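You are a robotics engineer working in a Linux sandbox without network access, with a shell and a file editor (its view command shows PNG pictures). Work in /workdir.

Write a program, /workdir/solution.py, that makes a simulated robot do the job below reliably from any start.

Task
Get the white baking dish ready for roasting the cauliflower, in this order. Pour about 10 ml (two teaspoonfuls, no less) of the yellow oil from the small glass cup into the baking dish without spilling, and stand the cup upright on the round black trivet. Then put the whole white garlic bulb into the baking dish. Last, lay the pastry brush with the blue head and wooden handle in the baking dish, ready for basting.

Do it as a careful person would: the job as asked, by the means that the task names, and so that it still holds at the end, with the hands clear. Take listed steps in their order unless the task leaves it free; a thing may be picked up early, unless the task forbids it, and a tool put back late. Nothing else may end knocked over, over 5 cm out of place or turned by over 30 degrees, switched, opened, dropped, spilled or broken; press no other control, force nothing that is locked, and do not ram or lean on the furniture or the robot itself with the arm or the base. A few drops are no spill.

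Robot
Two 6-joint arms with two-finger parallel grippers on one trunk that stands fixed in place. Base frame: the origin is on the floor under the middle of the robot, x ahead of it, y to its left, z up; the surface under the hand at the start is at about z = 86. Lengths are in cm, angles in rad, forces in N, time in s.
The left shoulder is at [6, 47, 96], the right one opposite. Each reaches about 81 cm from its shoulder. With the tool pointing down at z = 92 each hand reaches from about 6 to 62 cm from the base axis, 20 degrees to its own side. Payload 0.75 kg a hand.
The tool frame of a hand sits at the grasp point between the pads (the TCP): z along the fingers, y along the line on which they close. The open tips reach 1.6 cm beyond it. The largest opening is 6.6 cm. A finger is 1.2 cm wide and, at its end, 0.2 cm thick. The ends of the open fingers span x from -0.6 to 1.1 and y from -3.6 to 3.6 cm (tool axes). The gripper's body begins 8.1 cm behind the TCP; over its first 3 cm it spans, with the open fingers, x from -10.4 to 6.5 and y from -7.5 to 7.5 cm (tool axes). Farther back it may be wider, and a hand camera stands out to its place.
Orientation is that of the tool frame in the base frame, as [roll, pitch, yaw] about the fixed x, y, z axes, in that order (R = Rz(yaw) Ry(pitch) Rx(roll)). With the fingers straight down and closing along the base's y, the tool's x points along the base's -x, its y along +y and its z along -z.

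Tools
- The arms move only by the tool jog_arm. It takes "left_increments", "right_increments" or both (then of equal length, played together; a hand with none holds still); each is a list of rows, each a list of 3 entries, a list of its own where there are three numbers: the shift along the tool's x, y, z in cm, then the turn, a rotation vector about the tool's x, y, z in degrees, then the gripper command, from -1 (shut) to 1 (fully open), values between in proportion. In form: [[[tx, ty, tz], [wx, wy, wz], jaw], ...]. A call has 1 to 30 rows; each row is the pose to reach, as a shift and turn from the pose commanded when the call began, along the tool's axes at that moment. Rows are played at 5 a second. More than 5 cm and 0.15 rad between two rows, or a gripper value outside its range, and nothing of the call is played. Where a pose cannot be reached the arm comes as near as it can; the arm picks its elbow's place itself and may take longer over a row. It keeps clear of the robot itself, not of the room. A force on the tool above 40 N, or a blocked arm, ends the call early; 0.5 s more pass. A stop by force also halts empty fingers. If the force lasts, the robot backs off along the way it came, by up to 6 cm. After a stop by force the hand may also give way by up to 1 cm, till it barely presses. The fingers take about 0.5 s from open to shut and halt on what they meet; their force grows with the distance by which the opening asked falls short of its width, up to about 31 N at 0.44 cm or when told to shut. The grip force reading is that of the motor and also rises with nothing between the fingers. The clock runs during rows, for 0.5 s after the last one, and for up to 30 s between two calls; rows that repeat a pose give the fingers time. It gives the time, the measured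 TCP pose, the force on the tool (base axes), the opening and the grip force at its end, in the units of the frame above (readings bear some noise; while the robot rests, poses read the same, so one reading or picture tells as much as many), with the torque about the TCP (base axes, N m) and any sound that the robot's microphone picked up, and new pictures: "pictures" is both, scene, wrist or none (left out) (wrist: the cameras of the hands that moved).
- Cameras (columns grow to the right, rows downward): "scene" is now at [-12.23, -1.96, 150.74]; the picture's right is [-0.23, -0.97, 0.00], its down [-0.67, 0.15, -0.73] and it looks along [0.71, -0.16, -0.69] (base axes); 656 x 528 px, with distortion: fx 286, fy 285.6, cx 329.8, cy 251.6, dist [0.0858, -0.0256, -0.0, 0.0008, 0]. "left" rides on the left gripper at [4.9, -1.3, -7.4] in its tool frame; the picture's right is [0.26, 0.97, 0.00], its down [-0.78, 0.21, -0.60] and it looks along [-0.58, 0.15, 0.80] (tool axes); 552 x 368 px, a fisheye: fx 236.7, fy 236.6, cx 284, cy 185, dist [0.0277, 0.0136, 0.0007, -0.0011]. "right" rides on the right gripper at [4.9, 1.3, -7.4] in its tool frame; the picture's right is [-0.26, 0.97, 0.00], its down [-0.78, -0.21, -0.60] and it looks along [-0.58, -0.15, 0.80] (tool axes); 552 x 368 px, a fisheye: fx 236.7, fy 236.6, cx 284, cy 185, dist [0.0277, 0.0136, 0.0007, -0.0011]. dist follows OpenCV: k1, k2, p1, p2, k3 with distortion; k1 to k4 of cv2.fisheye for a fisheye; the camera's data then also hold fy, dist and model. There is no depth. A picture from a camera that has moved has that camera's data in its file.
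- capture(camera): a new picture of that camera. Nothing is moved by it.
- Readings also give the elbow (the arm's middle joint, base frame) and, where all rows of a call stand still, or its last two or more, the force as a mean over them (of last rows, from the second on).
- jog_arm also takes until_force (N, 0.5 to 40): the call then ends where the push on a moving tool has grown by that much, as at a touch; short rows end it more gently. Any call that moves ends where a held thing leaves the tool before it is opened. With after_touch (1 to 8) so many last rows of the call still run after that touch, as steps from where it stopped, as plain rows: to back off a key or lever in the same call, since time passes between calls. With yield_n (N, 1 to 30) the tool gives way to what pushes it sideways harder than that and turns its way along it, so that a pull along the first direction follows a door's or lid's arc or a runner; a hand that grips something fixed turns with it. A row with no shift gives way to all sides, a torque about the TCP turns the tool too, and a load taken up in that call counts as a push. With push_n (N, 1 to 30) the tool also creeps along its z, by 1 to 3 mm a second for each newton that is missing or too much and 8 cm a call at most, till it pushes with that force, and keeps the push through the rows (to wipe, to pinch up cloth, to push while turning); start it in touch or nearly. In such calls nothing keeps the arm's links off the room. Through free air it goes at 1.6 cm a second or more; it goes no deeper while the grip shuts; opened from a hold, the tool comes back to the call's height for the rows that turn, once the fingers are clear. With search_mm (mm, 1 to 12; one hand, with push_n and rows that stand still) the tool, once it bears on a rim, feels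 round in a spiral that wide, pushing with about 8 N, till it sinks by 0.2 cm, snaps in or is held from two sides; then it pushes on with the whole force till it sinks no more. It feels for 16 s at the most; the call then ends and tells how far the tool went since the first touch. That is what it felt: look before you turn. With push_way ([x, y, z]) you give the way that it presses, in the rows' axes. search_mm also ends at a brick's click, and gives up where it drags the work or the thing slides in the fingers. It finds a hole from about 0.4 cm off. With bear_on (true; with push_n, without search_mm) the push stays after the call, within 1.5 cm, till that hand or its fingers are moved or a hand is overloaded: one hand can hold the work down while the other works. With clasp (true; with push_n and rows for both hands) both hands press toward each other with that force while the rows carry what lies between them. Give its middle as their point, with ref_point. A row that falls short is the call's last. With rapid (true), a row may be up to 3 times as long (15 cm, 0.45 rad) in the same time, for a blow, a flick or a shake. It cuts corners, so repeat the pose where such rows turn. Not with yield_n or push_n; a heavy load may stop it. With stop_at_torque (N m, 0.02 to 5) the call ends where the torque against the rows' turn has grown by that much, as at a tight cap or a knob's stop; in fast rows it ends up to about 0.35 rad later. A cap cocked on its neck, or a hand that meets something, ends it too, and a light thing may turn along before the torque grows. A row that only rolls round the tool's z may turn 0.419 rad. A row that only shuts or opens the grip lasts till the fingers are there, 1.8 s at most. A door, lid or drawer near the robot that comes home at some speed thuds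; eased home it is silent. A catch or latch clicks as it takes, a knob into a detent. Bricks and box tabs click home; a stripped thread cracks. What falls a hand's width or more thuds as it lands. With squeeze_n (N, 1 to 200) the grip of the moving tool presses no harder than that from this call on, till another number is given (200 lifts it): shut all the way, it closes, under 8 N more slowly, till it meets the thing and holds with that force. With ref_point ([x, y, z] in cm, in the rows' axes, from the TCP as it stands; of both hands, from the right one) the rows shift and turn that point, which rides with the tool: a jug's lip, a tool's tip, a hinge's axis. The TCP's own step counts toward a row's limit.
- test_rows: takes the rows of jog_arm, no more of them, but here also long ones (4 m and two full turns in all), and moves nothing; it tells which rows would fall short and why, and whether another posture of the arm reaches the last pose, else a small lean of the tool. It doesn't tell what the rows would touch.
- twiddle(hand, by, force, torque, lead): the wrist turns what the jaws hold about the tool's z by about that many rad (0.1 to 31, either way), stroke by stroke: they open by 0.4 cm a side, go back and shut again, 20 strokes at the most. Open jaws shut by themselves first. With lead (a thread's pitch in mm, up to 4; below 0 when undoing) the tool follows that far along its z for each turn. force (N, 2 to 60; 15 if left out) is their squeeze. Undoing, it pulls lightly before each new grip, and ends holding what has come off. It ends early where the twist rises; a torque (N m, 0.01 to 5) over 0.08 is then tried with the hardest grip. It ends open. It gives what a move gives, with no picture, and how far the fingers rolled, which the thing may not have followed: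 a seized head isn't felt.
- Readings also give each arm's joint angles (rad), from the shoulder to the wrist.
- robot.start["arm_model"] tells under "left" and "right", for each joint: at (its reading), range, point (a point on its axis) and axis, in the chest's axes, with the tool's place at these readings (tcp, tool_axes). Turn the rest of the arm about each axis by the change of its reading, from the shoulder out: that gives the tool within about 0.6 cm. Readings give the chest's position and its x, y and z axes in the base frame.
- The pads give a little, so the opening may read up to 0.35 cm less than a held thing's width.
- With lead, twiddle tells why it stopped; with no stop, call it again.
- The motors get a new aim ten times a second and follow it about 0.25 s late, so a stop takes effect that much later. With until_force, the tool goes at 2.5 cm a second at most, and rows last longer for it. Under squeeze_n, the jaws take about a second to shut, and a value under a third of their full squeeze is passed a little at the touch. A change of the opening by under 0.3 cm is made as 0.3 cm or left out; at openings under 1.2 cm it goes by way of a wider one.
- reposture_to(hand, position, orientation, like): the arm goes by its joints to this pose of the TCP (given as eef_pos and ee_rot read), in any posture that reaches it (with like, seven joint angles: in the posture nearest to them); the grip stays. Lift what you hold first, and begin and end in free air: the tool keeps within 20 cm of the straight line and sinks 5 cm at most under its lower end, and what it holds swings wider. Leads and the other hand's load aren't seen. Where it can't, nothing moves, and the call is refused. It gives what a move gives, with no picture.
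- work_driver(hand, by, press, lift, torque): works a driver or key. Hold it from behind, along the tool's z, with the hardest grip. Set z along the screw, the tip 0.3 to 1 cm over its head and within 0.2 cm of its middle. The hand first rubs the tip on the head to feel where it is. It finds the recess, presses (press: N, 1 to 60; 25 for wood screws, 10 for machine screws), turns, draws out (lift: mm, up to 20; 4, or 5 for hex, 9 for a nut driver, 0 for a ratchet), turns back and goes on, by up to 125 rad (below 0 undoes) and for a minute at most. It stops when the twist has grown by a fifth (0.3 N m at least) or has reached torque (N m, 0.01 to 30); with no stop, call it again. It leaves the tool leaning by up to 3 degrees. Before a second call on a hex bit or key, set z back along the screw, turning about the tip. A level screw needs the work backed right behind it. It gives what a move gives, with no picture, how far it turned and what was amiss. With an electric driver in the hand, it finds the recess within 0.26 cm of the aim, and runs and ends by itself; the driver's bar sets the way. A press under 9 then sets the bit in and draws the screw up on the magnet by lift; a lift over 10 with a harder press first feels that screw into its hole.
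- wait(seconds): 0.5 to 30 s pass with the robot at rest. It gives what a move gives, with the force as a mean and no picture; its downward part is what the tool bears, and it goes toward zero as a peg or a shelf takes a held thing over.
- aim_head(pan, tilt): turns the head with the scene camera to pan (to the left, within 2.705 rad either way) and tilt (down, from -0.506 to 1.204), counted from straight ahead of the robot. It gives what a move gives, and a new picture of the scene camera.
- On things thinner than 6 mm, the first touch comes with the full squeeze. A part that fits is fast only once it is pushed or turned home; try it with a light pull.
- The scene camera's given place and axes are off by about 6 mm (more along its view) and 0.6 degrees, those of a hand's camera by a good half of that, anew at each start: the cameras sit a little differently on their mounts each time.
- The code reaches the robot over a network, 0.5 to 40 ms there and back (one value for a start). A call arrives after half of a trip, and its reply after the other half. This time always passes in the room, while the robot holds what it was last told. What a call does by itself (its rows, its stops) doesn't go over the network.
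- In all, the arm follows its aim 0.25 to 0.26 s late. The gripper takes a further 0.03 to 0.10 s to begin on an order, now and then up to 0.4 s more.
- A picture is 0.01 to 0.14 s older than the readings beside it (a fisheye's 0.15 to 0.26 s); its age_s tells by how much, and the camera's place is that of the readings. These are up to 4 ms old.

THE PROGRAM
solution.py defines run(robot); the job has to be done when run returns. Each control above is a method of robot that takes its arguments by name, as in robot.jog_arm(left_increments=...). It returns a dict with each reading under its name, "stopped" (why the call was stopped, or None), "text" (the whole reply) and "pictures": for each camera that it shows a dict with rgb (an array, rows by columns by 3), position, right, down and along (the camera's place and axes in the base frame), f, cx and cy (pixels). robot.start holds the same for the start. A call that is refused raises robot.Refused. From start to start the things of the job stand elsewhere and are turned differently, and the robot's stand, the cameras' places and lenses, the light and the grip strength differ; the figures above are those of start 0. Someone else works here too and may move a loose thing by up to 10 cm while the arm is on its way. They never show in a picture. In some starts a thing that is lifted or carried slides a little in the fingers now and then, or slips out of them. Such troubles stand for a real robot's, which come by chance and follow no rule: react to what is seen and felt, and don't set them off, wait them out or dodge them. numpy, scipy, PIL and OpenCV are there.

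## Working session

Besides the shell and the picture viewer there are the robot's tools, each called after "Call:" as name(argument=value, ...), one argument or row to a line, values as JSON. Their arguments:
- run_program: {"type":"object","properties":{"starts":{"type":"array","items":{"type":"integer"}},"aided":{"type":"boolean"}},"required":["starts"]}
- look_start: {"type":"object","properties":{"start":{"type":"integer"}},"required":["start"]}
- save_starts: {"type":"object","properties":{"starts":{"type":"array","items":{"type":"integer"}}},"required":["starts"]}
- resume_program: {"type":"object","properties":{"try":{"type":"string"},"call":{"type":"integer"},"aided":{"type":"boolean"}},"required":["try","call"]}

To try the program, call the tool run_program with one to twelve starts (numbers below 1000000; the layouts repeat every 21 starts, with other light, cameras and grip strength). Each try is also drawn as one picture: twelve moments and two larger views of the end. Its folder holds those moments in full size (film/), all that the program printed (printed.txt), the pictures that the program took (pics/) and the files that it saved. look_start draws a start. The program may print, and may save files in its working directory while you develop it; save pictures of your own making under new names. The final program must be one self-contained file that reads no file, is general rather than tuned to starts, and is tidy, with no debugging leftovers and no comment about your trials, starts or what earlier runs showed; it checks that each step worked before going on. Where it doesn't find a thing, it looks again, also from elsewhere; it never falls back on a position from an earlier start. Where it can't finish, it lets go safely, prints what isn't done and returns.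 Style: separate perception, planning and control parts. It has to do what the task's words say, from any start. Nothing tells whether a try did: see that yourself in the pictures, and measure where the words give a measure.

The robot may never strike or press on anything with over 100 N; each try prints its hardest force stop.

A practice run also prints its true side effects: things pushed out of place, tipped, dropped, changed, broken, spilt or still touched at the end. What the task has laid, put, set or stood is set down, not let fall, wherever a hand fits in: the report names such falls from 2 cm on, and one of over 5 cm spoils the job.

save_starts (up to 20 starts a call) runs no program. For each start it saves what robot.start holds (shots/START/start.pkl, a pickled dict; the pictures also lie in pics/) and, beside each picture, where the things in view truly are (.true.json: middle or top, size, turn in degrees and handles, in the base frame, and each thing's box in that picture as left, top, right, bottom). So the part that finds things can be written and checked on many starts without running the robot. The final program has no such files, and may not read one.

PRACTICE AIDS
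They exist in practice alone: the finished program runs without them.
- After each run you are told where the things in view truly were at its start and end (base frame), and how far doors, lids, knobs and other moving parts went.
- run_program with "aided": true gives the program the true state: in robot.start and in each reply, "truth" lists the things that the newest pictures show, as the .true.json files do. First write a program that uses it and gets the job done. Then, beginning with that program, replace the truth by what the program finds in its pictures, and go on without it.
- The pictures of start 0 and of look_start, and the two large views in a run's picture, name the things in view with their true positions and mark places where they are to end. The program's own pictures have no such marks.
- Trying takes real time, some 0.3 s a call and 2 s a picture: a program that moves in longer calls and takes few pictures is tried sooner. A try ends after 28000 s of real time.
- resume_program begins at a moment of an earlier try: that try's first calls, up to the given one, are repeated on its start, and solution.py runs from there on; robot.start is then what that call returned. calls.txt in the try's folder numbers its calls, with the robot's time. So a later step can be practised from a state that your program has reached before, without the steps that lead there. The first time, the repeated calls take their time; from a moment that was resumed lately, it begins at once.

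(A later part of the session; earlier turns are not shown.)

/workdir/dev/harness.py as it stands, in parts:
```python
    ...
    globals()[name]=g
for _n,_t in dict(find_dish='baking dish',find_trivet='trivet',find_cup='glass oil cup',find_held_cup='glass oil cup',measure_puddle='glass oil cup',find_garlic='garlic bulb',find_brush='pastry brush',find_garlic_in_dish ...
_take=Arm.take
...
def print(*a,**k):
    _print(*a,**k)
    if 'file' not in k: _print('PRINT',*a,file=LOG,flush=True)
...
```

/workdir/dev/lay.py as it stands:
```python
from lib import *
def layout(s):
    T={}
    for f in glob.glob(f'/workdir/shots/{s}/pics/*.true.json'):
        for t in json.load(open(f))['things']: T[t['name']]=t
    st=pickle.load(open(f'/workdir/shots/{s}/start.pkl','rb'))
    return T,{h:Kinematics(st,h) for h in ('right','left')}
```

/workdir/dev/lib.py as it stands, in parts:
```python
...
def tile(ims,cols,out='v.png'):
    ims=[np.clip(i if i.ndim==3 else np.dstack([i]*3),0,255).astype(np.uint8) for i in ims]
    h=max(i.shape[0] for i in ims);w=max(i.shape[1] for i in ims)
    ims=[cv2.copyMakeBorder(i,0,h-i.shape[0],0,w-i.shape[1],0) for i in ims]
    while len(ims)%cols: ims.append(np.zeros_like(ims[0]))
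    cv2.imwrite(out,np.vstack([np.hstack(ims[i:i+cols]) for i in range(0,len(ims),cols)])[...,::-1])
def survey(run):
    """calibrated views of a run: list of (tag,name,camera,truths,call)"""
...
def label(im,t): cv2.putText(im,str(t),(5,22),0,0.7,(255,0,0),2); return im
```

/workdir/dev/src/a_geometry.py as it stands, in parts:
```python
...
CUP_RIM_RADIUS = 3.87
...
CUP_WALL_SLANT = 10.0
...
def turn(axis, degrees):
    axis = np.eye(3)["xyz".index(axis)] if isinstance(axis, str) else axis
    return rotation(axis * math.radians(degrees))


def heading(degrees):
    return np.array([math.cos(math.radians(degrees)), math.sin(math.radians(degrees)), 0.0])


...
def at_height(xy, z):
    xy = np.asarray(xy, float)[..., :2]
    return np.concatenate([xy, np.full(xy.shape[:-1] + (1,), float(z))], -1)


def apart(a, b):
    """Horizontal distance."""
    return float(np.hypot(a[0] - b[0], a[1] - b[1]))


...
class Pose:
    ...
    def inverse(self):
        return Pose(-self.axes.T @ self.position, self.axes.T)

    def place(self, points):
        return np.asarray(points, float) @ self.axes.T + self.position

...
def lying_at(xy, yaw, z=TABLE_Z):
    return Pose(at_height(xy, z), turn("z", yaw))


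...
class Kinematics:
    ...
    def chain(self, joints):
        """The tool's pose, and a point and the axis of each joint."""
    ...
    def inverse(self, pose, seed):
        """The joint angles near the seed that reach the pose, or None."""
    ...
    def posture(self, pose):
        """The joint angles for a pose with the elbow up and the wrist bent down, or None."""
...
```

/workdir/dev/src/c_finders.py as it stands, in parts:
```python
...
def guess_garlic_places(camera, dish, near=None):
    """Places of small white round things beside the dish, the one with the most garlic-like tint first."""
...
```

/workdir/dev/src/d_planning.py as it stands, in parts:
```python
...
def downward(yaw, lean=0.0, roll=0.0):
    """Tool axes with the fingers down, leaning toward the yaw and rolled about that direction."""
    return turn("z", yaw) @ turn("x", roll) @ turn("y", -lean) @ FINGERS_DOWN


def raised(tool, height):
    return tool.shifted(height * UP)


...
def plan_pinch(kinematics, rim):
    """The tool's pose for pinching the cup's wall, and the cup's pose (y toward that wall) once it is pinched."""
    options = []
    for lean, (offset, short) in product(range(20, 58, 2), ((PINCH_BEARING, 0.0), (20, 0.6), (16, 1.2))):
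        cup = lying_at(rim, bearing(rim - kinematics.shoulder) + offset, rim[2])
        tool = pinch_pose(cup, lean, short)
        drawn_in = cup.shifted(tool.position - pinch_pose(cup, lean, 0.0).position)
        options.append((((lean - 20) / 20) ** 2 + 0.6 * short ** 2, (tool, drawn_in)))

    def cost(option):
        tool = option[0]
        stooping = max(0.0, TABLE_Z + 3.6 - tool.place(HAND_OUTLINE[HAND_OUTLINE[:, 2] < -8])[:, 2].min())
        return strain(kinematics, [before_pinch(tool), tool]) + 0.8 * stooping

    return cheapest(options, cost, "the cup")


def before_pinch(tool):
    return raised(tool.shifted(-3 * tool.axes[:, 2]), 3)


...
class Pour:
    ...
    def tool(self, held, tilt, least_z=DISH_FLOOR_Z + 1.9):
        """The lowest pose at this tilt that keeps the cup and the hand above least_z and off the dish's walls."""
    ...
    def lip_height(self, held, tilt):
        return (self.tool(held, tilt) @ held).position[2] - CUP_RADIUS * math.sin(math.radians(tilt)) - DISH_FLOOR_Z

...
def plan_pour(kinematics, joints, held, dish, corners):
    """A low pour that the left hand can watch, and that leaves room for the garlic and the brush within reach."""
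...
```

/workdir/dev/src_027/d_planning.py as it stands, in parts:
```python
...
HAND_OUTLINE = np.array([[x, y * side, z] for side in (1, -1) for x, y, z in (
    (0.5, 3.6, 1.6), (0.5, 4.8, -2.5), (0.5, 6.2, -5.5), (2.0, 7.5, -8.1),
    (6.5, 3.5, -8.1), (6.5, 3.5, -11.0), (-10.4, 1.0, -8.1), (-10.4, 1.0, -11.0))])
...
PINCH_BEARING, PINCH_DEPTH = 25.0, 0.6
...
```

```bash
cd /workdir/runs; grep -l "no longer where" 0*/printed.txt; grep -h "missed its grip" 0*/printed.txt | sort | uniq -c; ls | wc -l; cd ../dev; python - <<'E'
from lay import *
T,K=layout(11); k=K['right']
print(k.points-k.shoulder, k.tool.position-k.shoulder)
for q3 in (0.05,0.1,0.2,0.3,0.4,0.5,0.7):
    t,p,a=k.chain(np.array([0,1.0,q3,0,0,0])); print(q3,np.linalg.norm(p[4]-p[1]).round(2),np.linalg.norm(t.position-p[4]).round(2))
E
```

```text
      1 Setback: the left hand missed its grip.
60
[[  0.     0.    -4.81]
 [  0.     0.     0.  ]
 [ -1.71   1.39  30.51]
 [ 13.6  -11.07  33.76]
 [ 21.25 -17.3   35.38]
 [ 21.01 -17.13  24.91]] [ 20.8  -16.98  15.42]
0.05 60.43 19.97
0.1 60.52 19.97
0.2 60.59 19.97
0.3 60.51 19.97
0.4 60.28 19.97
0.5 59.89 19.97
0.7 58.68 19.97
```

```bash
cd /workdir/dev; python - <<'E'
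from lay import *
def pinch_pose(cup, lean, short):
    slope = math.radians(lean)
    behind = PINCH_DEPTH * math.tan(slope) + 1.1 / math.cos(slope)
    ahead = 1.6 * math.sin(slope) + 0.6 * math.cos(slope)
    wall = (CUP_RIM_RADIUS + math.sqrt(max(0,CUP_RIM_RADIUS ** 2 - (short + (behind + ahead) / 2) ** 2))) / 2
    down_the_wall = -turn("x", -CUP_WALL_SLANT)[:, 2]
    return cup @ Pose([(behind - ahead) / 2 - short, wall, 0.1] + PINCH_DEPTH * down_the_wall, downward(0, lean, -CUP_WALL_SLANT)),(behind+ahead)/2,wall
T,K=layout(9); k=K['right']; dish=lying_at(T['baking dish']['centre'],T['baking dish']['yaw'])
for lean in (50,54,58,62,66):
  for off,short in ((16,0),(16,.6),(16,1.2)):
    best=None
    for d in np.arange(72,86,0.25):
        rim=at_height(k.shoulder+d*heading(15),90.3); cup=lying_at(rim,15+off,90.3); tool,half,wall=pinch_pose(cup,lean,short)
        q=k.posture(tool)
        if q is None or q[2]<0.42: break
        best=d,tool,q
    held=pinch_pose(cup,lean,0)[0].inverse()@cup
    try:
        p=plan_pour(K,k.posture(raised(before_pinch(best[1]),4.5)),held,dish,list(product((1,-1),repeat=2))); lips=np.array([p.lip_height(held,t) for t in (42,52,62)])
    except Setback: lips=None
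    print(lean,short,'reach',best[0],'half %.1f wall %.1f'%(half+short,wall),'low %.1f'%best[1].place(HAND_OUTLINE)[:,2][[4,12]].min(),best[2],lips)
E
```

```text
50 0 reach 75.5 half 2.0 wall 3.6 low 89.4 [ 0.29  1.13  0.48  0.14  0.66 -0.41] [3.75 3.1  2.51]
50 0.6 reach 76.25 half 2.6 wall 3.4 low 89.4 [ 0.28  1.16  0.42  0.14  0.69 -0.41] [3.75 3.1  2.51]
50 1.2 reach 76.5 half 3.2 wall 3.0 low 89.4 [ 0.27  1.13  0.48  0.16  0.66 -0.43] [3.75 3.1  2.51]
54 0 reach 76.25 half 2.2 wall 3.5 low 88.7 [ 0.28  1.14  0.48  0.21  0.58 -0.47] [3.75 3.1  2.51]
54 0.6 reach 76.75 half 2.8 wall 3.3 low 88.7 [ 0.27  1.14  0.49  0.22  0.58 -0.48] [3.75 3.1  2.51]
54 1.2 reach 77.25 half 3.4 wall 2.9 low 88.7 [ 0.26  1.15  0.48  0.23  0.58 -0.5 ] [3.75 3.1  2.51]
58 0 reach 76.75 half 2.4 wall 3.5 low 88.0 [ 0.27  1.15  0.51  0.3   0.49 -0.56] [3.75 3.1  2.51]
58 0.6 reach 77.25 half 3.0 wall 3.2 low 88.0 [ 0.26  1.15  0.51  0.31  0.49 -0.57] [3.75 3.1  2.51]
58 1.2 reach 77.75 half 3.6 wall 2.7 low 88.0 [ 0.25  1.15  0.5   0.33  0.5  -0.59] [3.75 3.1  2.51]
62 0 reach 77.0 half 2.6 wall 3.4 low 87.3 [ 0.26  1.15  0.55  0.44  0.39 -0.69] [3.75 3.1  2.51]
62 0.6 reach 77.5 half 3.2 wall 3.0 low 87.3 [ 0.26  1.15  0.55  0.45  0.4  -0.71] [3.75 3.1  2.51]
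62 1.2 reach 78.0 half 3.8 wall 2.3 low 87.3 [ 0.24  1.16  0.52  0.47  0.42 -0.73] [3.75 3.1  2.51]
66 0 reach 77.0 half 2.9 wall 3.2 low 86.6 [ 0.26  1.15  0.6   0.66  0.31 -0.92] [3.75 3.1  2.51]
66 0.6 reach 77.5 half 3.5 wall 2.8 low 86.6 [ 0.25  1.15  0.59  0.68  0.32 -0.93] [3.75 3.1  2.51]
66 1.2 reach 77.75 half 4.1 wall 1.9 low 86.6 [ 0.23  1.14  0.6   0.72  0.33 -0.98] [3.75 3.1  2.51]
```

```bash
cd /workdir/dev; sed -i 's/(joints > self.limits\[:, 0\] + 0.06) \& (joints < self.limits\[:, 1\] - 0.06)/(joints > self.limits[:, 0] + 0.02) \& (joints < self.limits[:, 1] - 0.02)/' src/a_geometry.py; sed -i 's/product(range(20, 58, 2), /product(range(20, 60, 2), /' src/d_planning.py; python - <<'E'
from lay import *
T,K=layout(11); k=K['right']
for d in np.arange(74,80,0.5):
    rim=at_height(k.shoulder+d*heading(20),90.3)
    try:
        tool,cup=plan_pinch(k,rim); print(d,'lean %.0f short %.1f'%(math.degrees(math.asin(np.dot(tool.axes[:,2],cup.axes[:,0]))),apart(cup.position,rim)),k.posture(tool),'low %.1f'%tool.place(HAND_OUTLINE)[:,2][[4,12]].min())
    except Setback: print(d,'no')
E
python mk.py x_none.py; python -c "import ast;ast.parse(open('/workdir/solution.py').read())"; cat harness.py | grep -n "_send\|find_held_brush" | cut -c1-80; sed -i "s/find_held_brush='pastry brush'/find_brush_in_dish='pastry brush'/" harness.py; python mk.py x_none.py
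```

```text
74.0 lean 50 short 0.6 [ 0.35  0.97  0.79  0.32  0.53 -0.64] low 89.4
74.5 lean 50 short 0.6 [ 0.35  1.    0.73  0.3   0.56 -0.62] low 89.4
75.0 lean 50 short 0.6 [ 0.35  1.03  0.67  0.29  0.59 -0.6 ] low 89.4
75.5 lean 50 short 1.3 [ 0.36  1.04  0.66  0.18  0.57 -0.46] low 89.4
76.0 lean 52 short 1.3 [ 0.35  1.05  0.64  0.22  0.54 -0.49] low 89.1
76.5 lean 52 short 1.3 [ 0.35  1.1   0.56  0.2   0.58 -0.48] low 89.1
77.0 lean 54 short 1.4 [ 0.35  1.12  0.53  0.24  0.56 -0.51] low 88.7
77.5 lean 56 short 1.4 [ 0.34  1.15  0.49  0.27  0.54 -0.54] low 88.4
78.0 lean 58 short 1.4 [ 0.34  1.19  0.44  0.31  0.53 -0.57] low 88.0
78.5 no
79.0 no
79.5 no
54:for _n,_t in dict(find_dish='baking dish',find_trivet='trivet',find_cup='glas
```

Call:
run_program(
  starts=[2,11,12,16,17,19,20,5],
  aided=true,
)

```text
start 2: the program ran to its end; ended at 914 s after 441 calls; force stops 0; side effects: none; picture: runs/028_start2/film.png
truly, at the start (base frame, cm): glass oil cup middle [73.3, -22.0, 88.2], turned -168.0 degrees; baking dish middle [33.3, -1.5, 88.7], turned -101.0 degrees; trivet middle [39.5, -45.3, 86.9], turned -45.0 degrees; garlic bulb middle [37.6, -23.1, 88.6], turned -83.0 degrees; pastry brush middle [39.5, 22.9, 86.6], turned -163.0 degrees; hot plate dial middle [59.4, 55.5, 89.2], turned to -0.0 degrees (shut 0.0, open -240.0); seasoning dish middle [58.2, -21.8, 87.2], turned -91.0 degrees; steel pot middle [73.5, 58.5, 99.9], turned -90.0 degrees; pepper dish middle [58.8, -9.8, 87.2], turned -90.0 degrees; hot plate middle [73.4, 58.5, 89.7], turned -90.0 degrees
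truly, at the end (base frame, cm): glass oil cup middle [75.4, -22.1, 88.2], turned 171.0 degrees; baking dish middle [33.3, -1.5, 88.7], turned -101.0 degrees; trivet middle [39.5, -45.3, 86.9], turned -45.0 degrees; garlic bulb middle [37.6, -23.1, 88.6], turned -83.0 degrees; pastry brush middle [39.5, 22.9, 86.6], turned -163.0 degrees; hot plate dial middle [59.4, 55.5, 89.2], turned to -0.0 degrees (shut 0.0, open -240.0); teaspoon middle [57.5, -58.0, 86.7], turned -86.0 degrees; steel pot middle [73.5, 58.5, 99.9], turned -90.0 degrees; whisk middle [68.0, -71.5, 88.3], turned 2.0 degrees
truly, parts that move: hot plate dial turns from 0 (shut) to -240 (open) degrees: -0 at the start, -0 to -0 on the way, -0 at the end
Setback: the cup gave only 0 ml.
Setback: the right arm cannot reach [36.  3. 96.].
Setback: the cup gave only 0 ml.
Setback: the right arm cannot reach [36.  3. 97.].
Setback: the cup gave only 0 ml.
Not done: pour the oil into the dish; stand the cup on the trivet; put the garlic into the dish; lay the brush in the dish.

start 11: the program ran to its end; ended at 355 s after 159 calls; force stops 0; side effects: none; picture: runs/028_start11/film.png
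truly, at the start (base frame, cm): glass oil cup middle [68.4, -10.6, 88.2], turned -23.0 degrees; baking dish middle [40.8, 11.9, 88.7], turned -89.0 degrees; trivet middle [38.9, -30.5, 86.9], turned -87.0 degrees; garlic bulb middle [30.7, -11.4, 88.6], turned 26.0 degrees; pastry brush middle [36.7, 36.1, 86.6], turned 2.0 degrees; salt dish middle [59.0, 11.0, 87.2], turned -91.0 degrees; teaspoon middle [57.5, -48.0, 86.7], turned -86.0 degrees; pepper dish middle [58.8, 0.2, 87.2], turned -90.0 degrees
truly, at the end (base frame, cm): glass oil cup middle [39.4, -30.8, 90.0], turned -70.0 degrees; baking dish middle [40.8, 11.9, 88.7], turned -89.0 degrees; trivet middle [38.9, -30.5, 86.9], turned -87.0 degrees; garlic bulb middle [37.9, 5.9, 89.2], turned 30.0 degrees; pastry brush middle [45.0, 10.9, 87.2], turned 92.0 degrees; teaspoon middle [57.5, -48.0, 86.7], turned -86.0 degrees; hot plate dial middle [59.4, 65.5, 89.2], turned to -0.0 degrees (shut 0.0, open -240.0); whisk middle [68.0, -61.5, 88.3], turned 2.0 degrees
truly, parts that move: hot plate dial turns from 0 (shut) to -240 (open) degrees: -0 at the start, -0 to -0 on the way, -0 at the end
Poured about 12.5 ml.
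Setback: the garlic is no longer where it was.
Setback: the garlic is no longer where it was.
Done.

start 12: the program ran to its end; ended at 261 s after 142 calls; force stops 0; side effects: none; picture: runs/028_start12/film.png
truly, at the start (base frame, cm): glass oil cup middle [73.1, -34.8, 88.2], turned -82.0 degrees; baking dish middle [42.5, -4.7, 88.7], turned 87.0 degrees; trivet middle [36.8, -45.4, 86.9], turned 167.0 degrees; garlic bulb middle [47.5, -28.1, 88.6], turned 145.0 degrees; pastry brush middle [45.6, 24.0, 86.6], turned -102.0 degrees; seasoning dish middle [63.2, -26.9, 87.2], turned -91.0 degrees; pepper dish middle [63.8, -14.8, 87.2], turned -90.0 degrees; salt dish middle [64.0, -4.0, 87.2], turned -91.0 degrees
truly, at the end (base frame, cm): glass oil cup middle [37.2, -45.1, 90.0], turned -109.0 degrees; baking dish middle [42.5, -4.7, 88.7], turned 87.0 degrees; trivet middle [36.8, -45.4, 86.9], turned 167.0 degrees; garlic bulb middle [45.7, -10.4, 89.2], turned 163.0 degrees; pastry brush middle [38.0, -4.9, 87.2], turned -93.0 degrees; hot plate dial middle [64.4, 50.5, 89.2], turned to -0.0 degrees (shut 0.0, open -240.0); teaspoon middle [62.5, -63.0, 86.7], turned -86.0 degrees
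truly, parts that move: hot plate dial turns from 0 (shut) to -240 (open) degrees: -0 at the start, -0 to -0 on the way, -0 at the end
Poured about 13.6 ml.
Done.

start 16: the program ran to its end; ended at 286 s after 154 calls; force stops 0; side effects: none; picture: runs/028_start16/film.png
truly, at the start (base frame, cm): glass oil cup middle [69.1, -18.2, 88.2], turned -83.0 degrees; baking dish middle [37.0, 3.0, 88.7], turned -83.0 degrees; trivet middle [31.5, -34.7, 86.9], turned -12.0 degrees; garlic bulb middle [32.3, -18.6, 88.6], turned -110.0 degrees; pastry brush middle [35.1, 34.5, 86.6], turned 74.0 degrees; salt dish middle [59.0, 6.0, 87.2], turned -91.0 degrees; pepper dish middle [58.8, -4.8, 87.2], turned -90.0 degrees; teaspoon middle [57.5, -53.0, 86.7], turned -86.0 degrees
truly, at the end (base frame, cm): glass oil cup middle [32.1, -34.6, 90.0], turned -137.0 degrees; baking dish middle [37.0, 3.0, 88.7], turned -83.0 degrees; trivet middle [31.5, -34.7, 86.9], turned -12.0 degrees; garlic bulb middle [41.2, -2.3, 89.2], turned -99.0 degrees; pastry brush middle [31.6, 2.8, 87.2], turned 95.0 degrees; hot plate dial middle [59.4, 60.5, 89.2], turned to -0.0 degrees (shut 0.0, open -240.0); teaspoon middle [57.5, -53.0, 86.7], turned -86.0 degrees; steel pot middle [73.5, 63.5, 99.9], turned -90.0 degrees; whisk middle [68.0, -66.5, 88.3], turned 2.0 degrees
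truly, parts that move: hot plate dial turns from 0 (shut) to -240 (open) degrees: -0 at the start, -0 to -0 on the way, -0 at the end
Poured about 13.4 ml.
Setback: the brush is no longer where it was.
Done.

start 17: the program ran to its end; ended at 256 s after 140 calls; force stops 0; side effects: none; picture: runs/028_start17/film.png
truly, at the start (base frame, cm): glass oil cup middle [69.6, -21.9, 88.2], turned 53.0 degrees; baking dish middle [36.2, 0.2, 88.7], turned -107.0 degrees; trivet middle [32.3, -42.0, 86.9], turned -129.0 degrees; garlic bulb middle [42.5, -23.4, 88.6], turned -31.0 degrees; pastry brush middle [37.6, 25.2, 86.6], turned -176.0 degrees; salt dish middle [59.0, 1.0, 87.2], turned -91.0 degrees; seasoning dish middle [58.2, -21.9, 87.2], turned -91.0 degrees; pepper dish middle [58.8, -9.8, 87.2], turned -90.0 degrees
truly, at the end (base frame, cm): glass oil cup middle [32.7, -42.2, 90.0], turned -13.0 degrees; baking dish middle [36.2, 0.2, 88.7], turned -107.0 degrees; trivet middle [32.3, -42.0, 86.9], turned -129.0 degrees; garlic bulb middle [37.6, -6.7, 89.2], turned -12.0 degrees; pastry brush middle [31.8, 1.2, 87.2], turned 73.0 degrees; hot plate dial middle [59.4, 55.5, 89.2], turned to -0.0 degrees (shut 0.0, open -240.0); teaspoon middle [57.5, -58.0, 86.7], turned -86.0 degrees; steel pot middle [73.5, 58.5, 99.9], turned -90.0 degrees; whisk middle [68.0, -71.5, 88.3], turned 2.0 degrees
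truly, parts that move: hot plate dial turns from 0 (shut) to -240 (open) degrees: -0 at the start, -0 to -0 on the way, -0 at the end
Poured about 12.9 ml.
Done.

start 19: the program ran to its end; ended at 260 s after 149 calls; force stops 0; side effects: none; picture: runs/028_start19/film.png
truly, at the start (base frame, cm): glass oil cup middle [68.0, -27.0, 88.2], turned -26.0 degrees; baking dish middle [38.6, -11.2, 88.7], turned 1.0 degrees; trivet middle [40.0, -48.2, 86.9], turned -27.0 degrees; garlic bulb middle [29.5, -28.8, 88.6], turned 68.0 degrees; pastry brush middle [51.3, 18.1, 86.6], turned 171.0 degrees; hot plate dial middle [59.4, 50.5, 89.2], turned to -0.0 degrees (shut 0.0, open -240.0); seasoning dish middle [58.2, -26.9, 87.2], turned -91.0 degrees; steel pot middle [73.5, 53.5, 99.9], turned -90.0 degrees; pepper dish middle [58.8, -14.8, 87.2], turned -90.0 degrees; hot plate middle [73.4, 53.5, 89.7], turned -90.0 degrees; salt dish middle [59.0, -4.0, 87.2], turned -91.0 degrees
truly, at the end (base frame, cm): glass oil cup middle [40.6, -48.5, 90.0], turned -43.0 degrees; baking dish middle [38.5, -10.9, 88.7], turned 1.0 degrees; trivet middle [40.0, -48.2, 86.9], turned -27.0 degrees; garlic bulb middle [32.6, -14.0, 89.2], turned 81.0 degrees; pastry brush middle [38.4, -6.8, 87.2], turned 179.0 degrees; hot plate dial middle [59.4, 50.5, 89.2], turned to -0.0 degrees (shut 0.0, open -240.0); teaspoon middle [57.5, -63.0, 86.7], turned -86.0 degrees; steel pot middle [73.5, 53.5, 99.9], turned -90.0 degrees
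truly, parts that move: hot plate dial turns from 0 (shut) to -240 (open) degrees: -0 at the start, -0 to -0 on the way, -0 at the end
Poured about 12.8 ml.
Done.

start 20: the program ran to its end; ended at 260 s after 144 calls; force stops 0; side effects: none; picture: runs/028_start20/film.png
truly, at the start (base frame, cm): glass oil cup middle [67.1, -15.8, 88.2], turned 178.0 degrees; baking dish middle [36.3, 2.3, 88.7], turned -167.0 degrees; trivet middle [48.9, -36.4, 86.9], turned 173.0 degrees; garlic bulb middle [30.0, -20.8, 88.6], turned -27.0 degrees; pastry brush middle [48.2, 24.9, 86.6], turned -8.0 degrees; seasoning dish middle [58.2, -21.8, 87.2], turned -91.0 degrees; pepper dish middle [58.8, -9.8, 87.2], turned -90.0 degrees; salt dish middle [59.0, 1.0, 87.2], turned -91.0 degrees
truly, at the end (base frame, cm): glass oil cup middle [49.3, -36.2, 90.0], turned 171.0 degrees; baking dish middle [36.3, 2.3, 88.7], turned -167.0 degrees; trivet middle [48.9, -36.4, 86.9], turned 173.0 degrees; garlic bulb middle [31.5, -1.9, 89.2], turned -14.0 degrees; pastry brush middle [34.9, 6.6, 87.2], turned 12.0 degrees; hot plate dial middle [59.4, 55.5, 89.2], turned to -0.0 degrees (shut 0.0, open -240.0); teaspoon middle [57.5, -58.0, 86.7], turned -86.0 degrees; steel pot middle [73.5, 58.5, 99.9], turned -90.0 degrees; whisk middle [68.0, -71.5, 88.3], turned 2.0 degrees
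truly, parts that move: hot plate dial turns from 0 (shut) to -240 (open) degrees: -0 at the start, -0 to -0 on the way, -0 at the end
Poured about 11.8 ml.
Done.

start 5: the program ran to its end; ended at 265 s after 144 calls; force stops 0; side effects: none; picture: runs/028_start5/film.png
truly, at the start (base frame, cm): glass oil cup middle [74.3, -26.7, 88.2], turned -59.0 degrees; baking dish middle [37.1, -2.6, 88.7], turned 113.0 degrees; trivet middle [52.2, -40.7, 86.9], turned 179.0 degrees; garlic bulb middle [38.7, -27.6, 88.6], turned 3.0 degrees; pastry brush middle [43.2, 28.6, 86.6], turned 128.0 degrees; seasoning dish middle [58.2, -26.8, 87.2], turned -91.0 degrees; pepper dish middle [58.8, -14.8, 87.2], turned -90.0 degrees; salt dish middle [59.0, -4.0, 87.2], turned -91.0 degrees
truly, at the end (base frame, cm): glass oil cup middle [52.7, -40.3, 90.0], turned -56.0 degrees; baking dish middle [37.1, -2.6, 88.7], turned 113.0 degrees; trivet middle [52.2, -40.7, 86.9], turned 179.0 degrees; garlic bulb middle [31.8, 1.9, 89.2], turned 27.0 degrees; pastry brush middle [40.6, -1.3, 87.2], turned 112.0 degrees; hot plate dial middle [59.4, 50.5, 89.2], turned to -0.0 degrees (shut 0.0, open -240.0); teaspoon middle [57.5, -63.0, 86.7], turned -86.0 degrees; steel pot middle [73.5, 53.5, 99.9], turned -90.0 degrees
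truly, parts that move: hot plate dial turns from 0 (shut) to -240 (open) degrees: -0 at the start, -0 to -0 on the way, -0 at the end
Poured about 11.1 ml.
Done.
```

```bash
cd /workdir/runs; sed -n '20,75p' 028_start2/log.txt | cut -c1-175 | sed 's/| true.*cup/cup/'; cd ../dev; cat > p1.py <<'E'
from lib import *
r=sys.argv[1]; V=[v for v in survey(r) if 'poured' in v[0]]; a,b,st=map(int,sys.argv[2:5])
tile([label(c.rgb.clip(0,255).astype(np.uint8)[::1,::1].copy(),f'{name} {n}') for tag,name,c,T,n in V[a:b:st]],3)
E
python p1.py 028_start2 0 25 3
```

```text
    find_dish s [33.53 -2.01 86.  ] yaw 79 tilt 0.0 q0.29 0.2s | true ([33.3, -1.5, 88.7], -101.0, 0) 
    find_trivet s [ 40.25 -45.5   87.8 ] q0.00 0.1s | true ([39.5, -45.3, 86.9], -45.0, 0) 
#38 t69.5 r [ 63.3 -25.8  99. ] err [ 0.  -0.   0.1] [-0. -0.  0.] q [ 1.2 -0.   0.8 -0. ] w 3.8 
    find_cup w [ 73.81 -22.05  90.27] yaw 0 tilt 0.0 q0.53 0.0s | true ([73.3, -22.0, 88.2], -168.0, 0) 
#40 t72.1 r [ 69.6 -20.8  94.9] err [-0.1  0.1  0. ] [ 0.  0. -0.] q [ 1.   0.2  0.7 -0.5] w 3.8 
    find_cup w [ 73.67 -22.12  90.29] yaw 0 tilt 0.0 q0.72 0.0s | true ([73.3, -22.0, 88.2], -168.0, 0) 
#42 t74.1 r [ 70.4 -20.3  92.1] err [-0.   0.2  0.1] [0. 0. 0.] q [ 0.9  0.2  0.6 -0.5] w 3.8 
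    find_cup w [ 73.62 -22.15  90.3 ] yaw 0 tilt 0.0 q0.68 0.0s | true ([73.3, -22.0, 88.2], -168.0, 0) 
#44 t76.3 r [ 71.2 -19.8  89.8] err [0. 0. 0.] [-0.  0.  0.] q [ 0.9  0.2  0.6 -0.5] w 3.8 
    take 0.45 29.5
#46 t83.0 r [ 69.4 -20.9  99.4] err [-0.3  0.5  0. ] [-0. -0.  0.] q [ 0.9  0.2  0.8 -0.5] w 0.44 
    find_held_cup w [ 71.25 -23.06  99.75] yaw 41 tilt 2.3 q0.00 0.3s | true ([71.0, -22.9, 97.6], -175.0, 2) 
#48 t89.3 r [29.5 -3.9 97.5] err [ 0.  -0.2 -0.1] [-0. -1. -0.] q [ 1.9  0.6  0.5 -1.1] w 0.43 
    find_held_cup w [32.99 -4.3  97.77] yaw 88 tilt 1.0 q0.00 0.3s | true ([32.6, -4.2, 95.5], -127.0, 1) 
#50 t91.1 r [29.5 -3.9 97.6] err [-0.3 -0.1 -0.1] [-0.  0.  0.] q [ 1.9  0.6  0.5 -1.1] w 0.44 
#51 t95.7 l [ 40.3  12.1 105.3] err [-0.   0.2 -0.2] [0. 0. 0.] q [ 1.2  0.3  1.5 -1.1] w 6.6 
    dish_has_moved s False q0.20 0.3s | true ([33.3, -1.5, 88.7], -101.0, 0) 
    measure_puddle w 0.00 q0.01 0.1s cup [32.65 -4.11 97.74] yaw 89 tilt 0.1
    find_held_cup w [32.7  -4.04 97.74] yaw 89 tilt 0.3 q0.00 0.3s | true ([32.3, -4.0, 95.5], -126.0, 1) 
#55 t98.8 r [29.8  2.  97.8] err [ 0.1  0.  -0.1] [-0. -0.  0.] q [ 1.6  0.7  0.8 -0.9] w 0.44 
#56 t101.0 r [30.2  2.  94.5] err [-0.   0.  -0.1] [-0. -0.  0.] q [ 1.6  0.8  0.8 -1. ] w 0.44 
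#57 t104.7 r [30.3  2.  94.7] err [0.  0.1 0.1] [ 0.  0. -0.] q [ 1.5  0.9  0.9 -1. ] w 0.43 
    measure_puddle w 0.00 q0.06 0.1s cup [33.59  1.96 93.31] yaw 88 tilt 28.2
#59 t108.6 r [30.5  2.  94.8] err [-0.1  0.  -0. ] [-0. -0. -0.] q [ 1.5  0.9  0.9 -1. ] w 0.43 
    measure_puddle w 0.00 q0.04 0.1s cup [33.6   1.89 93.18] yaw 89 tilt 30.9
#61 t112.5 r [30.7  2.  95. ] err [0.1 0.  0.2] [ 0. -0.  0.] q [ 1.5  0.9  1.  -1. ] w 0.43 
    measure_puddle w 0.00 q0.10 0.1s cup [33.89  1.89 93.35] yaw 89 tilt 33.9
#63 t116.3 r [30.9  2.  95.1] err [ 0.1 -0.  -0.1] [ 0. -0.  0.] q [ 1.4  0.9  1.  -1. ] w 0.43 
    measure_puddle w 0.00 q0.05 0.1s cup [33.98  1.88 93.09] yaw 89 tilt 36.9
#65 t120.2 r [31.2  1.9 95.2] err [ 0.  0. -0.] [-0. -0. -0.] q [ 1.4  1.   1.1 -0.9] w 0.43 
    measure_puddle w 0.00 q0.06 0.1s cup [34.04  1.89 93.06] yaw 88 tilt 40.0
#67 t124.1 r [31.4  1.9 95.3] err [-0.  0. -0.] [-0. -0.  0.] q [ 1.4  1.   1.1 -0.9] w 0.43 
    measure_puddle w 0.00 q0.05 0.1s cup [34.15  1.88 93.04] yaw 89 tilt 42.6
#69 t128.0 r [31.7  1.9 95.3] err [ 0.  0. -0.] [ 0.  0. -0.] q [ 1.4  1.   1.2 -0.9] w 0.43 
    measure_puddle w 0.00 q0.05 0.1s cup [34.35  1.86 92.94] yaw 88 tilt 46.2
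#71 t131.9 r [32.   1.9 95.4] err [-0.   0.   0.1] [-0. -0.  0.] q [ 1.3  1.   1.2 -0.9] w 0.43 
    measure_puddle w 1.46 q0.57 0.1s cup [34.47  1.87 93.  ] yaw 89 tilt 49.0
#73 t135.8 r [32.3  1.9 95.5] err [ 0. -0. -0.] [-0. -0.  0.] q [ 1.3  1.   1.3 -0.9] w 0.43 
    measure_puddle w 4.47 q0.55 0.1s cup [34.65  1.86 92.84] yaw 89 tilt 51.9
#75 t139.7 r [32.6  1.9 95.6] err [0.1 0.  0.1] [ 0.  0. -0.] q [ 1.3  1.1  1.3 -0.8] w 0.43 
    measure_puddle w 6.46 q0.54 0.1s cup [34.86  1.85 92.88] yaw 88 tilt 55.3
#77 t143.5 r [32.9  1.9 95.6] err [-0.  0.  0.] [-0. -0.  0.] q [ 1.2  1.1  1.3 -0.8] w 0.42 
    measure_puddle w 8.42 q0.53 0.1s cup [34.95  1.89 92.78] yaw 89 tilt 57.7
#79 t147.4 r [33.2  1.9 95.7] err [-0.   0.  -0.1] [ 0.  0. -0.] q [ 1.2  1.1  1.4 -0.8] w 0.42 
    measure_puddle w 11.47 q0.57 0.1s cup [35.13  1.87 92.6 ] yaw 89 tilt 61.3
#81 t150.9 r [33.3  1.9 95.7] err [-0.  -0.1  0.1] [ 0. -0.  0.] q [ 1.2  1.1  1.4 -0.8] w 0.42 
    measure_puddle w 12.20 q0.57 0.1s cup [35.23  1.78 92.73] yaw 89 tilt 61.8
#83 t154.4 r [30.2  2.  94.5] err [ 0.1 -0.1 -0.1] [-1. -0.  0.] q [ 1.6  0.8  0.8 -1. ] w 0.42 
#84 t156.6 r [29.8  2.  97.8] err [ 0.1 -0.1 -0.2] [-0.  0. -0.] q [ 1.6  0.7  0.8 -0.9] w 0.42 
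#85 t158.9 r [29.4 -4.  97.6] err [ 0.   0.  -0.1] [-0.  0. -0.] q [ 1.9  0.6  0.5 -1.1] w 0.42 
    measure_puddle w 1.56 q0.51 0.1s cup [32.98 -4.09 97.68] yaw 88 tilt 0.3
    find_held_cup w [32.93 -4.13 97.68] yaw 88 tilt 0.4 q0.00 0.3s | true ([32.5, -4.0, 95.4], -126.0, 1) 
#88 t161.8 r [29.9  2.  97.8] err [-0.1 -0.1 -0.3] [-0.  0.  0.] q [ 1.6  0.7  0.8 -0.9] w 0.42 
#89 t163.9 r [30.2  2.  94.5] err [-0.1 -0.  -0. ] [-0. -1.  0.] q [ 1.5  0.8  0.9 -1. ] w 0.42 
#91 t172.0 r [33.7  1.9 95.7] err [0.2 0.1 0.3] [ 0.  0. -0.] q [ 1.1  1.1  1.4 -0.7] w 0.41 
    measure_puddle w 10.83 q0.48 0.2s cup [35.57  1.93 92.89] yaw 88 tilt 65.0
```

View /workdir/dev/v.png

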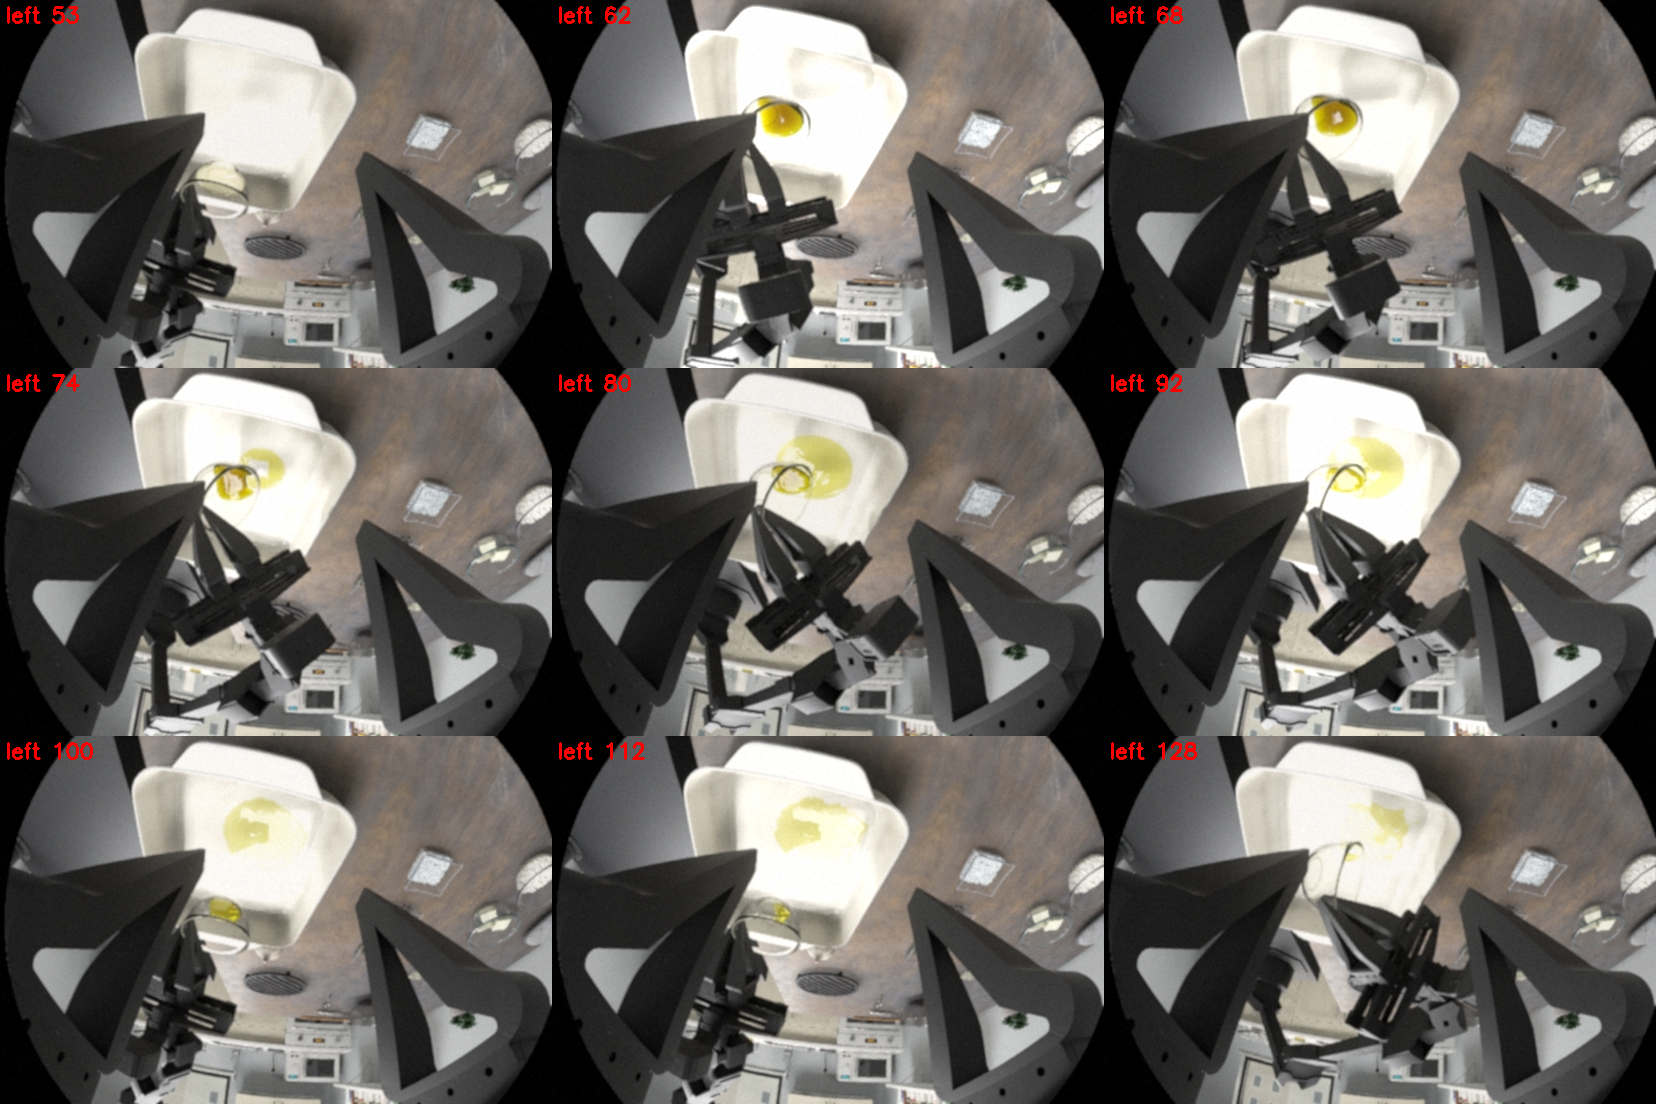

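```bash
cd /workdir/runs; grep -n "no longer" -B5 028_start11/log.txt 028_start16/log.txt | cut -c14-190; for r in 028_*; do echo $r; grep "find_garlic w\|find_brush w\|find_garlic_in\|find_brush_in\|take" $r/log.txt | cut -c5-130 | sed 's/tilt 0.0//; s/ [0-9.]*s | true//'; done | grep -v "^$" | sed -n '8,200p' | cut -c1-100
```

```text
og.txt-84-    find_garlic w [ 30.05 -11.55  86.  ] yaw 0 tilt 0.0 q0.73 0.0s | true ([30.7, -11.4, 88.6], 26.0, 0) 
og.txt-85-#103 t208.9 r [ 30.  -11.6  94.4] err [-0.1  0.1 -0.2] [-0.  0.  0.] q [ 1.9  0.   0.8 -0. ] w 6.58 
og.txt-86-    find_garlic w [ 29.85 -11.65  86.  ] yaw 0 tilt 0.0 q0.58 0.0s | true ([30.7, -11.4, 88.6], 26.0, 0) 
og.txt-87-#105 t210.6 r [ 29.8 -11.7  91.9] err [ 0.1 -0.1 -0.2] [-0. -0. -0.] q [ 2.  -0.   0.7  0. ] w 6.58 
og.txt-88-    find_garlic w None q0.00 0.0s | true ([30.7, -11.4, 88.6], 26.0, 0) 
og.txt:89:PRINT Setback: the garlic is no longer where it was.

og.txt-95-#113 t248.3 r [ 30.  -11.6  94.4] err [ 0.3 -0.3 -0.3] [-1.  0. -0.] q [ 1.9 -0.   0.8 -0. ] w 6.58 
og.txt-96-    find_garlic w [ 29.9  -11.65  86.  ] yaw 0 tilt 0.0 q0.55 0.0s | true ([30.7, -11.4, 88.6], 26.0, 0) 
og.txt-97-#115 t250.0 r [ 29.9 -11.7  91.9] err [ 0.3 -0.2 -0.2] [-0. -0. -0.] q [ 2.  -0.   0.7  0. ] w 6.58 
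og.txt-98-#116 t251.4 r [ 29.9 -11.7  91.9] err [ 0.1 -0.1 -0.2] [-0. -0. -0.] q [ 2.  -0.   0.7  0. ] w 6.58 
og.txt-99-    find_garlic w None q0.00 0.0s | true ([30.7, -11.4, 88.6], 26.0, 0) 
og.txt:100:PRINT Setback: the garlic is no longer where it was.

og.txt-110-#129 t237.2 l [35.6 36.3 99.6] err [0.2 0.1 0.1] [ 0. -0.  0.] q [ 1.9 -0.   1.3 -1.5] w 3.81 
og.txt-111-#130 t239.2 l [35.6 36.3 93.6] err [-0.  -0.2 -0. ] [-0. -0. -0.] q [ 2.1  0.   1.1 -1.5] w 3.81 
og.txt-112-    find_brush w [35.39 34.72 86.  ] yaw 74 tilt 0.0 q0.74 0.1s | true ([35.1, 34.5, 86.6], 74.0, 0) 
og.txt-113-#132 t241.3 l [35.7 35.7 90.2] err [-0.  -0.  -0.1] [-0.  0. -0.] q [ 2.1  0.   1.  -1.5] w 3.81 
og.txt-114-    find_brush w None q0.00 0.0s | true ([30.2, 37.1, 86.6], 72.0, 0) 
og.txt:115:PRINT Setback: the brush is no longer where it was.
find_garlic w None q0.00 ([30.7, -11.4, 88.6], 26.0, 0) 
find_garlic w [ 30.05 -11.55  86.  ] yaw 0  q0.64 ([30.7, -11.4, 88.6], 26.0, 0) 
find_garlic w [ 29.9  -11.65  86.  ] yaw 0  q0.58 ([30.7, -11.4, 88.6], 26.0, 0) 
find_garlic w [ 29.8 -11.7  86. ] yaw 0  q0.58 ([30.7, -11.4, 88.6], 26.0, 0) 
take 5.61 19.0
find_garlic_in_dish s [35.27  5.62 86.6 ] q0.00 ([37.9, 5.9, 89.2], 30.0, 0) 
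find_brush w [36.59 36.23 86.  ] yaw 1  q0.74 ([36.7, 36.1, 86.6], 2.0, 0) 
find_brush w [36.89 36.23 86.  ] yaw 1  q0.73 ([36.7, 36.1, 86.6], 2.0, 0) 
take 2.04 32.4
find_brush_in_dish s [44.21 11.04 86.6 ] yaw 91  q0.54 ([45.0, 10.9, 87.2], 92.0, 0) 
028_start12
take 0.46 32.6
find_garlic w [ 48.55 -28.    86.  ] yaw 0  q0.76 ([47.5, -28.1, 88.6], 145.0, 0) 
find_garlic w [ 48.5 -28.   86. ] yaw 0  q0.69 ([47.5, -28.1, 88.6], 145.0, 0) 
find_garlic w [ 48.5  -28.05  86.  ] yaw 0  q0.64 ([47.5, -28.1, 88.6], 145.0, 0) 
take 5.47 19.0
find_garlic_in_dish s [43.95 -8.97 86.6 ] q0.00 ([45.7, -10.4, 89.2], 163.0, 0) 
find_brush w [46.32 23.66 86.  ] yaw -100  q0.62 ([45.6, 24.0, 86.6], -102.0, 0) 
find_brush w [46.4  23.91 86.  ] yaw -100  q0.64 ([45.6, 24.0, 86.6], -102.0, 0) 
take 2.11 32.9
find_brush_in_dish s [38.66 -4.95 86.6 ] yaw -93  q0.62 ([38.0, -4.9, 87.2], -93.0, 0) 
028_start16
take 0.4 33.1
find_garlic w [ 32.95 -18.45  86.  ] yaw 0  q0.75 ([32.3, -18.6, 88.6], -110.0, 0) 
find_garlic w [ 33.05 -18.4   86.  ] yaw 0  q0.66 ([32.3, -18.6, 88.6], -110.0, 0) 
find_garlic w [ 32.8 -18.5  86. ] yaw 0  q0.58 ([32.3, -18.6, 88.6], -110.0, 0) 
take 5.5 18.7
find_garlic_in_dish s [39.62 -1.35 86.6 ] q0.00 ([41.2, -2.3, 89.2], -99.0, 0) 
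find_brush w [35.39 34.72 86.  ] yaw 74  q0.74 ([35.1, 34.5, 86.6], 74.0, 0) 
find_brush w None q0.00 ([30.2, 37.1, 86.6], 72.0, 0) 
find_brush w [30.42 37.36 86.  ] yaw 71  q0.75 ([30.2, 37.1, 86.6], 72.0, 0) 
find_brush w [30.4  37.31 86.  ] yaw 71  q0.70 ([30.2, 37.1, 86.6], 72.0, 0) 
take 2.03 32.6
find_brush_in_dish s [31.92  3.27 86.6 ] yaw 95  q0.68 ([31.6, 2.8, 87.2], 95.0, 0) 
028_start17
take 0.36 32.7
find_garlic w [ 42.3 -23.6  86. ] yaw 0  q0.72 ([42.5, -23.4, 88.6], -31.0, 0) 
find_garlic w [ 42.3  -23.55  86.  ] yaw 0  q0.71 ([42.5, -23.4, 88.6], -31.0, 0) 
find_garlic w [ 42.25 -23.55  86.  ] yaw 0  q0.67 ([42.5, -23.4, 88.6], -31.0, 0) 
take 5.45 18.6
find_garlic_in_dish s [35.47 -6.06 86.6 ] q0.00 ([37.6, -6.7, 89.2], -12.0, 0) 
find_brush w [37.93 25.01 86.  ] yaw -177  q0.75 ([37.6, 25.2, 86.6], -176.0, 0) 
find_brush w [37.93 25.13 86.  ] yaw -176  q0.73 ([37.6, 25.2, 86.6], -176.0, 0) 
take 2.05 32.4
find_brush_in_dish s [31.68  1.24 86.6 ] yaw 73  q0.66 ([31.8, 1.2, 87.2], 73.0, 0) 
028_start19
take 0.38 33.4
find_garlic w None q0.34 ([29.5, -28.8, 88.6], 68.0, 0) 
find_garlic w None q0.15 ([29.5, -28.8, 88.6], 68.0, 0) 
find_garlic w [ 30.05 -29.1   86.  ] yaw 0  q0.72 ([29.5, -28.8, 88.6], 68.0, 0) 
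find_garlic w [ 30.1 -29.   86. ] yaw 0  q0.70 ([29.5, -28.8, 88.6], 68.0, 0) 
find_garlic w [ 30.15 -29.    86.  ] yaw 0  q0.63 ([29.5, -28.8, 88.6], 68.0, 0) 
take 5.39 19.5
find_garlic_in_dish s [ 31.85 -13.98  86.6 ] q0.00 ([32.7, -14.4, 89.2], 82.0, 0) 
find_brush w [51.9  18.17 86.  ] yaw 170  q0.71 ([51.3, 18.1, 86.6], 171.0, 0) 
find_brush w [51.98 18.12 86.  ] yaw 172  q0.73 ([51.3, 18.1, 86.6], 171.0, 0) 
take 2.06 33.0
find_brush_in_dish s [39.   -6.83 86.6 ] yaw 179  q0.71 ([38.4, -6.8, 87.2], 179.0, 0) 
028_start2
take 0.45 29.5
take 0.49 28.6
take 0.49 29.5
take 0.64 2.9
take 0.58 28.9
028_start20
take 0.42 33.7
find_garlic w [ 29.6  -21.05  86.  ] yaw 0  q0.75 ([30.0, -20.8, 88.6], -27.0, 0) 
find_garlic w [ 29.55 -21.05  86.  ] yaw 0  q0.73 ([30.0, -20.8, 88.6], -27.0, 0) 
find_garlic w [ 29.55 -21.    86.  ] yaw 0  q0.66 ([30.0, -20.8, 88.6], -27.0, 0) 
take 5.38 18.6
find_garlic_in_dish s [29.16 -1.83 86.6 ] q0.00 ([31.5, -1.9, 89.2], -14.0, 0) 
find_brush w [48.66 24.95 86.  ] yaw -10  q0.70 ([48.2, 24.9, 86.6], -8.0, 0) 
find_brush w [48.42 25.01 86.  ] yaw -10  q0.67 ([48.2, 24.9, 86.6], -8.0, 0) 
take 2.02 33.0
find_brush_in_dish s [35.04  6.61 86.6 ] yaw 12  q0.71 ([34.9, 6.6, 87.2], 12.0, 0) 
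028_start5
take 0.51 23.6
find_garlic w [ 38.4 -27.9  86. ] yaw 0  q0.73 ([38.7, -27.6, 88.6], 3.0, 0) 
find_garlic w [ 38.35 -27.9   86.  ] yaw 0  q0.63 ([38.7, -27.6, 88.6], 3.0, 0) 
find_garlic w [ 38.25 -27.95  86.  ] yaw 0  q0.62 ([38.7, -27.6, 88.6], 3.0, 0) 
take 5.63 18.8
find_garlic_in_dish s [30.16  2.5  86.6 ] q0.00 ([31.8, 1.9, 89.2], 27.0, 0) 
find_brush w [43.51 28.5  86.  ] yaw 129  q0.70 ([43.2, 28.6, 86.6], 128.0, 0) 
find_brush w [43.58 28.5  86.  ] yaw 128  q0.73 ([43.2, 28.6, 86.6], 128.0, 0) 
take 2.05 23.5
find_brush_in_dish s [40.38 -1.38 86.6 ] yaw 111  q0.61 ([40.6, -1.3, 87.2], 112.0, 0) 
```

```bash
cd /workdir/dev; cat > g5.py <<'E'
from lib import *
ims=[]
for r,ns in (('028_start11',(104,106)),('028_start19',None)):
    S=survey(r)
    if ns is None: ns=[v[4] for v in S if v[0].startswith('put_garlic/seek')][:2]
    for tag,name,c,T,n in S:
        if n in ns:
            d=T['baking dish']; dish=lying_at(d['centre'],d['yaw']); print(r,n,name,[p[:2].round() for p in guess_garlic_places(c,dish)],T['garlic bulb']['centre'])
            ims+=[c.rgb,128+200*c.bright]
tile([cv2.resize(i,(552,368)) for i in ims],4)
E
python g5.py
```

```text
028_start11 104 right [array([90., 50.]), array([ 30., -12.])] [30.7, -11.4, 88.6]
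028_start11 106 right [] [30.7, -11.4, 88.6]
028_start19 105 scene [array([ 76., -38.]), array([90., 20.]), array([ 78., -64.]), array([ 30., -29.]), array([90., 13.]), array([80.,  1.]), array([ 81., -12.]), array([58., -4.])] [29.5, -28.8, 88.6]
028_start19 107 right [array([78.,  0.]), array([88., 36.]), array([ 74., -39.]), array([59., -7.])] [29.5, -28.8, 88.6]
```

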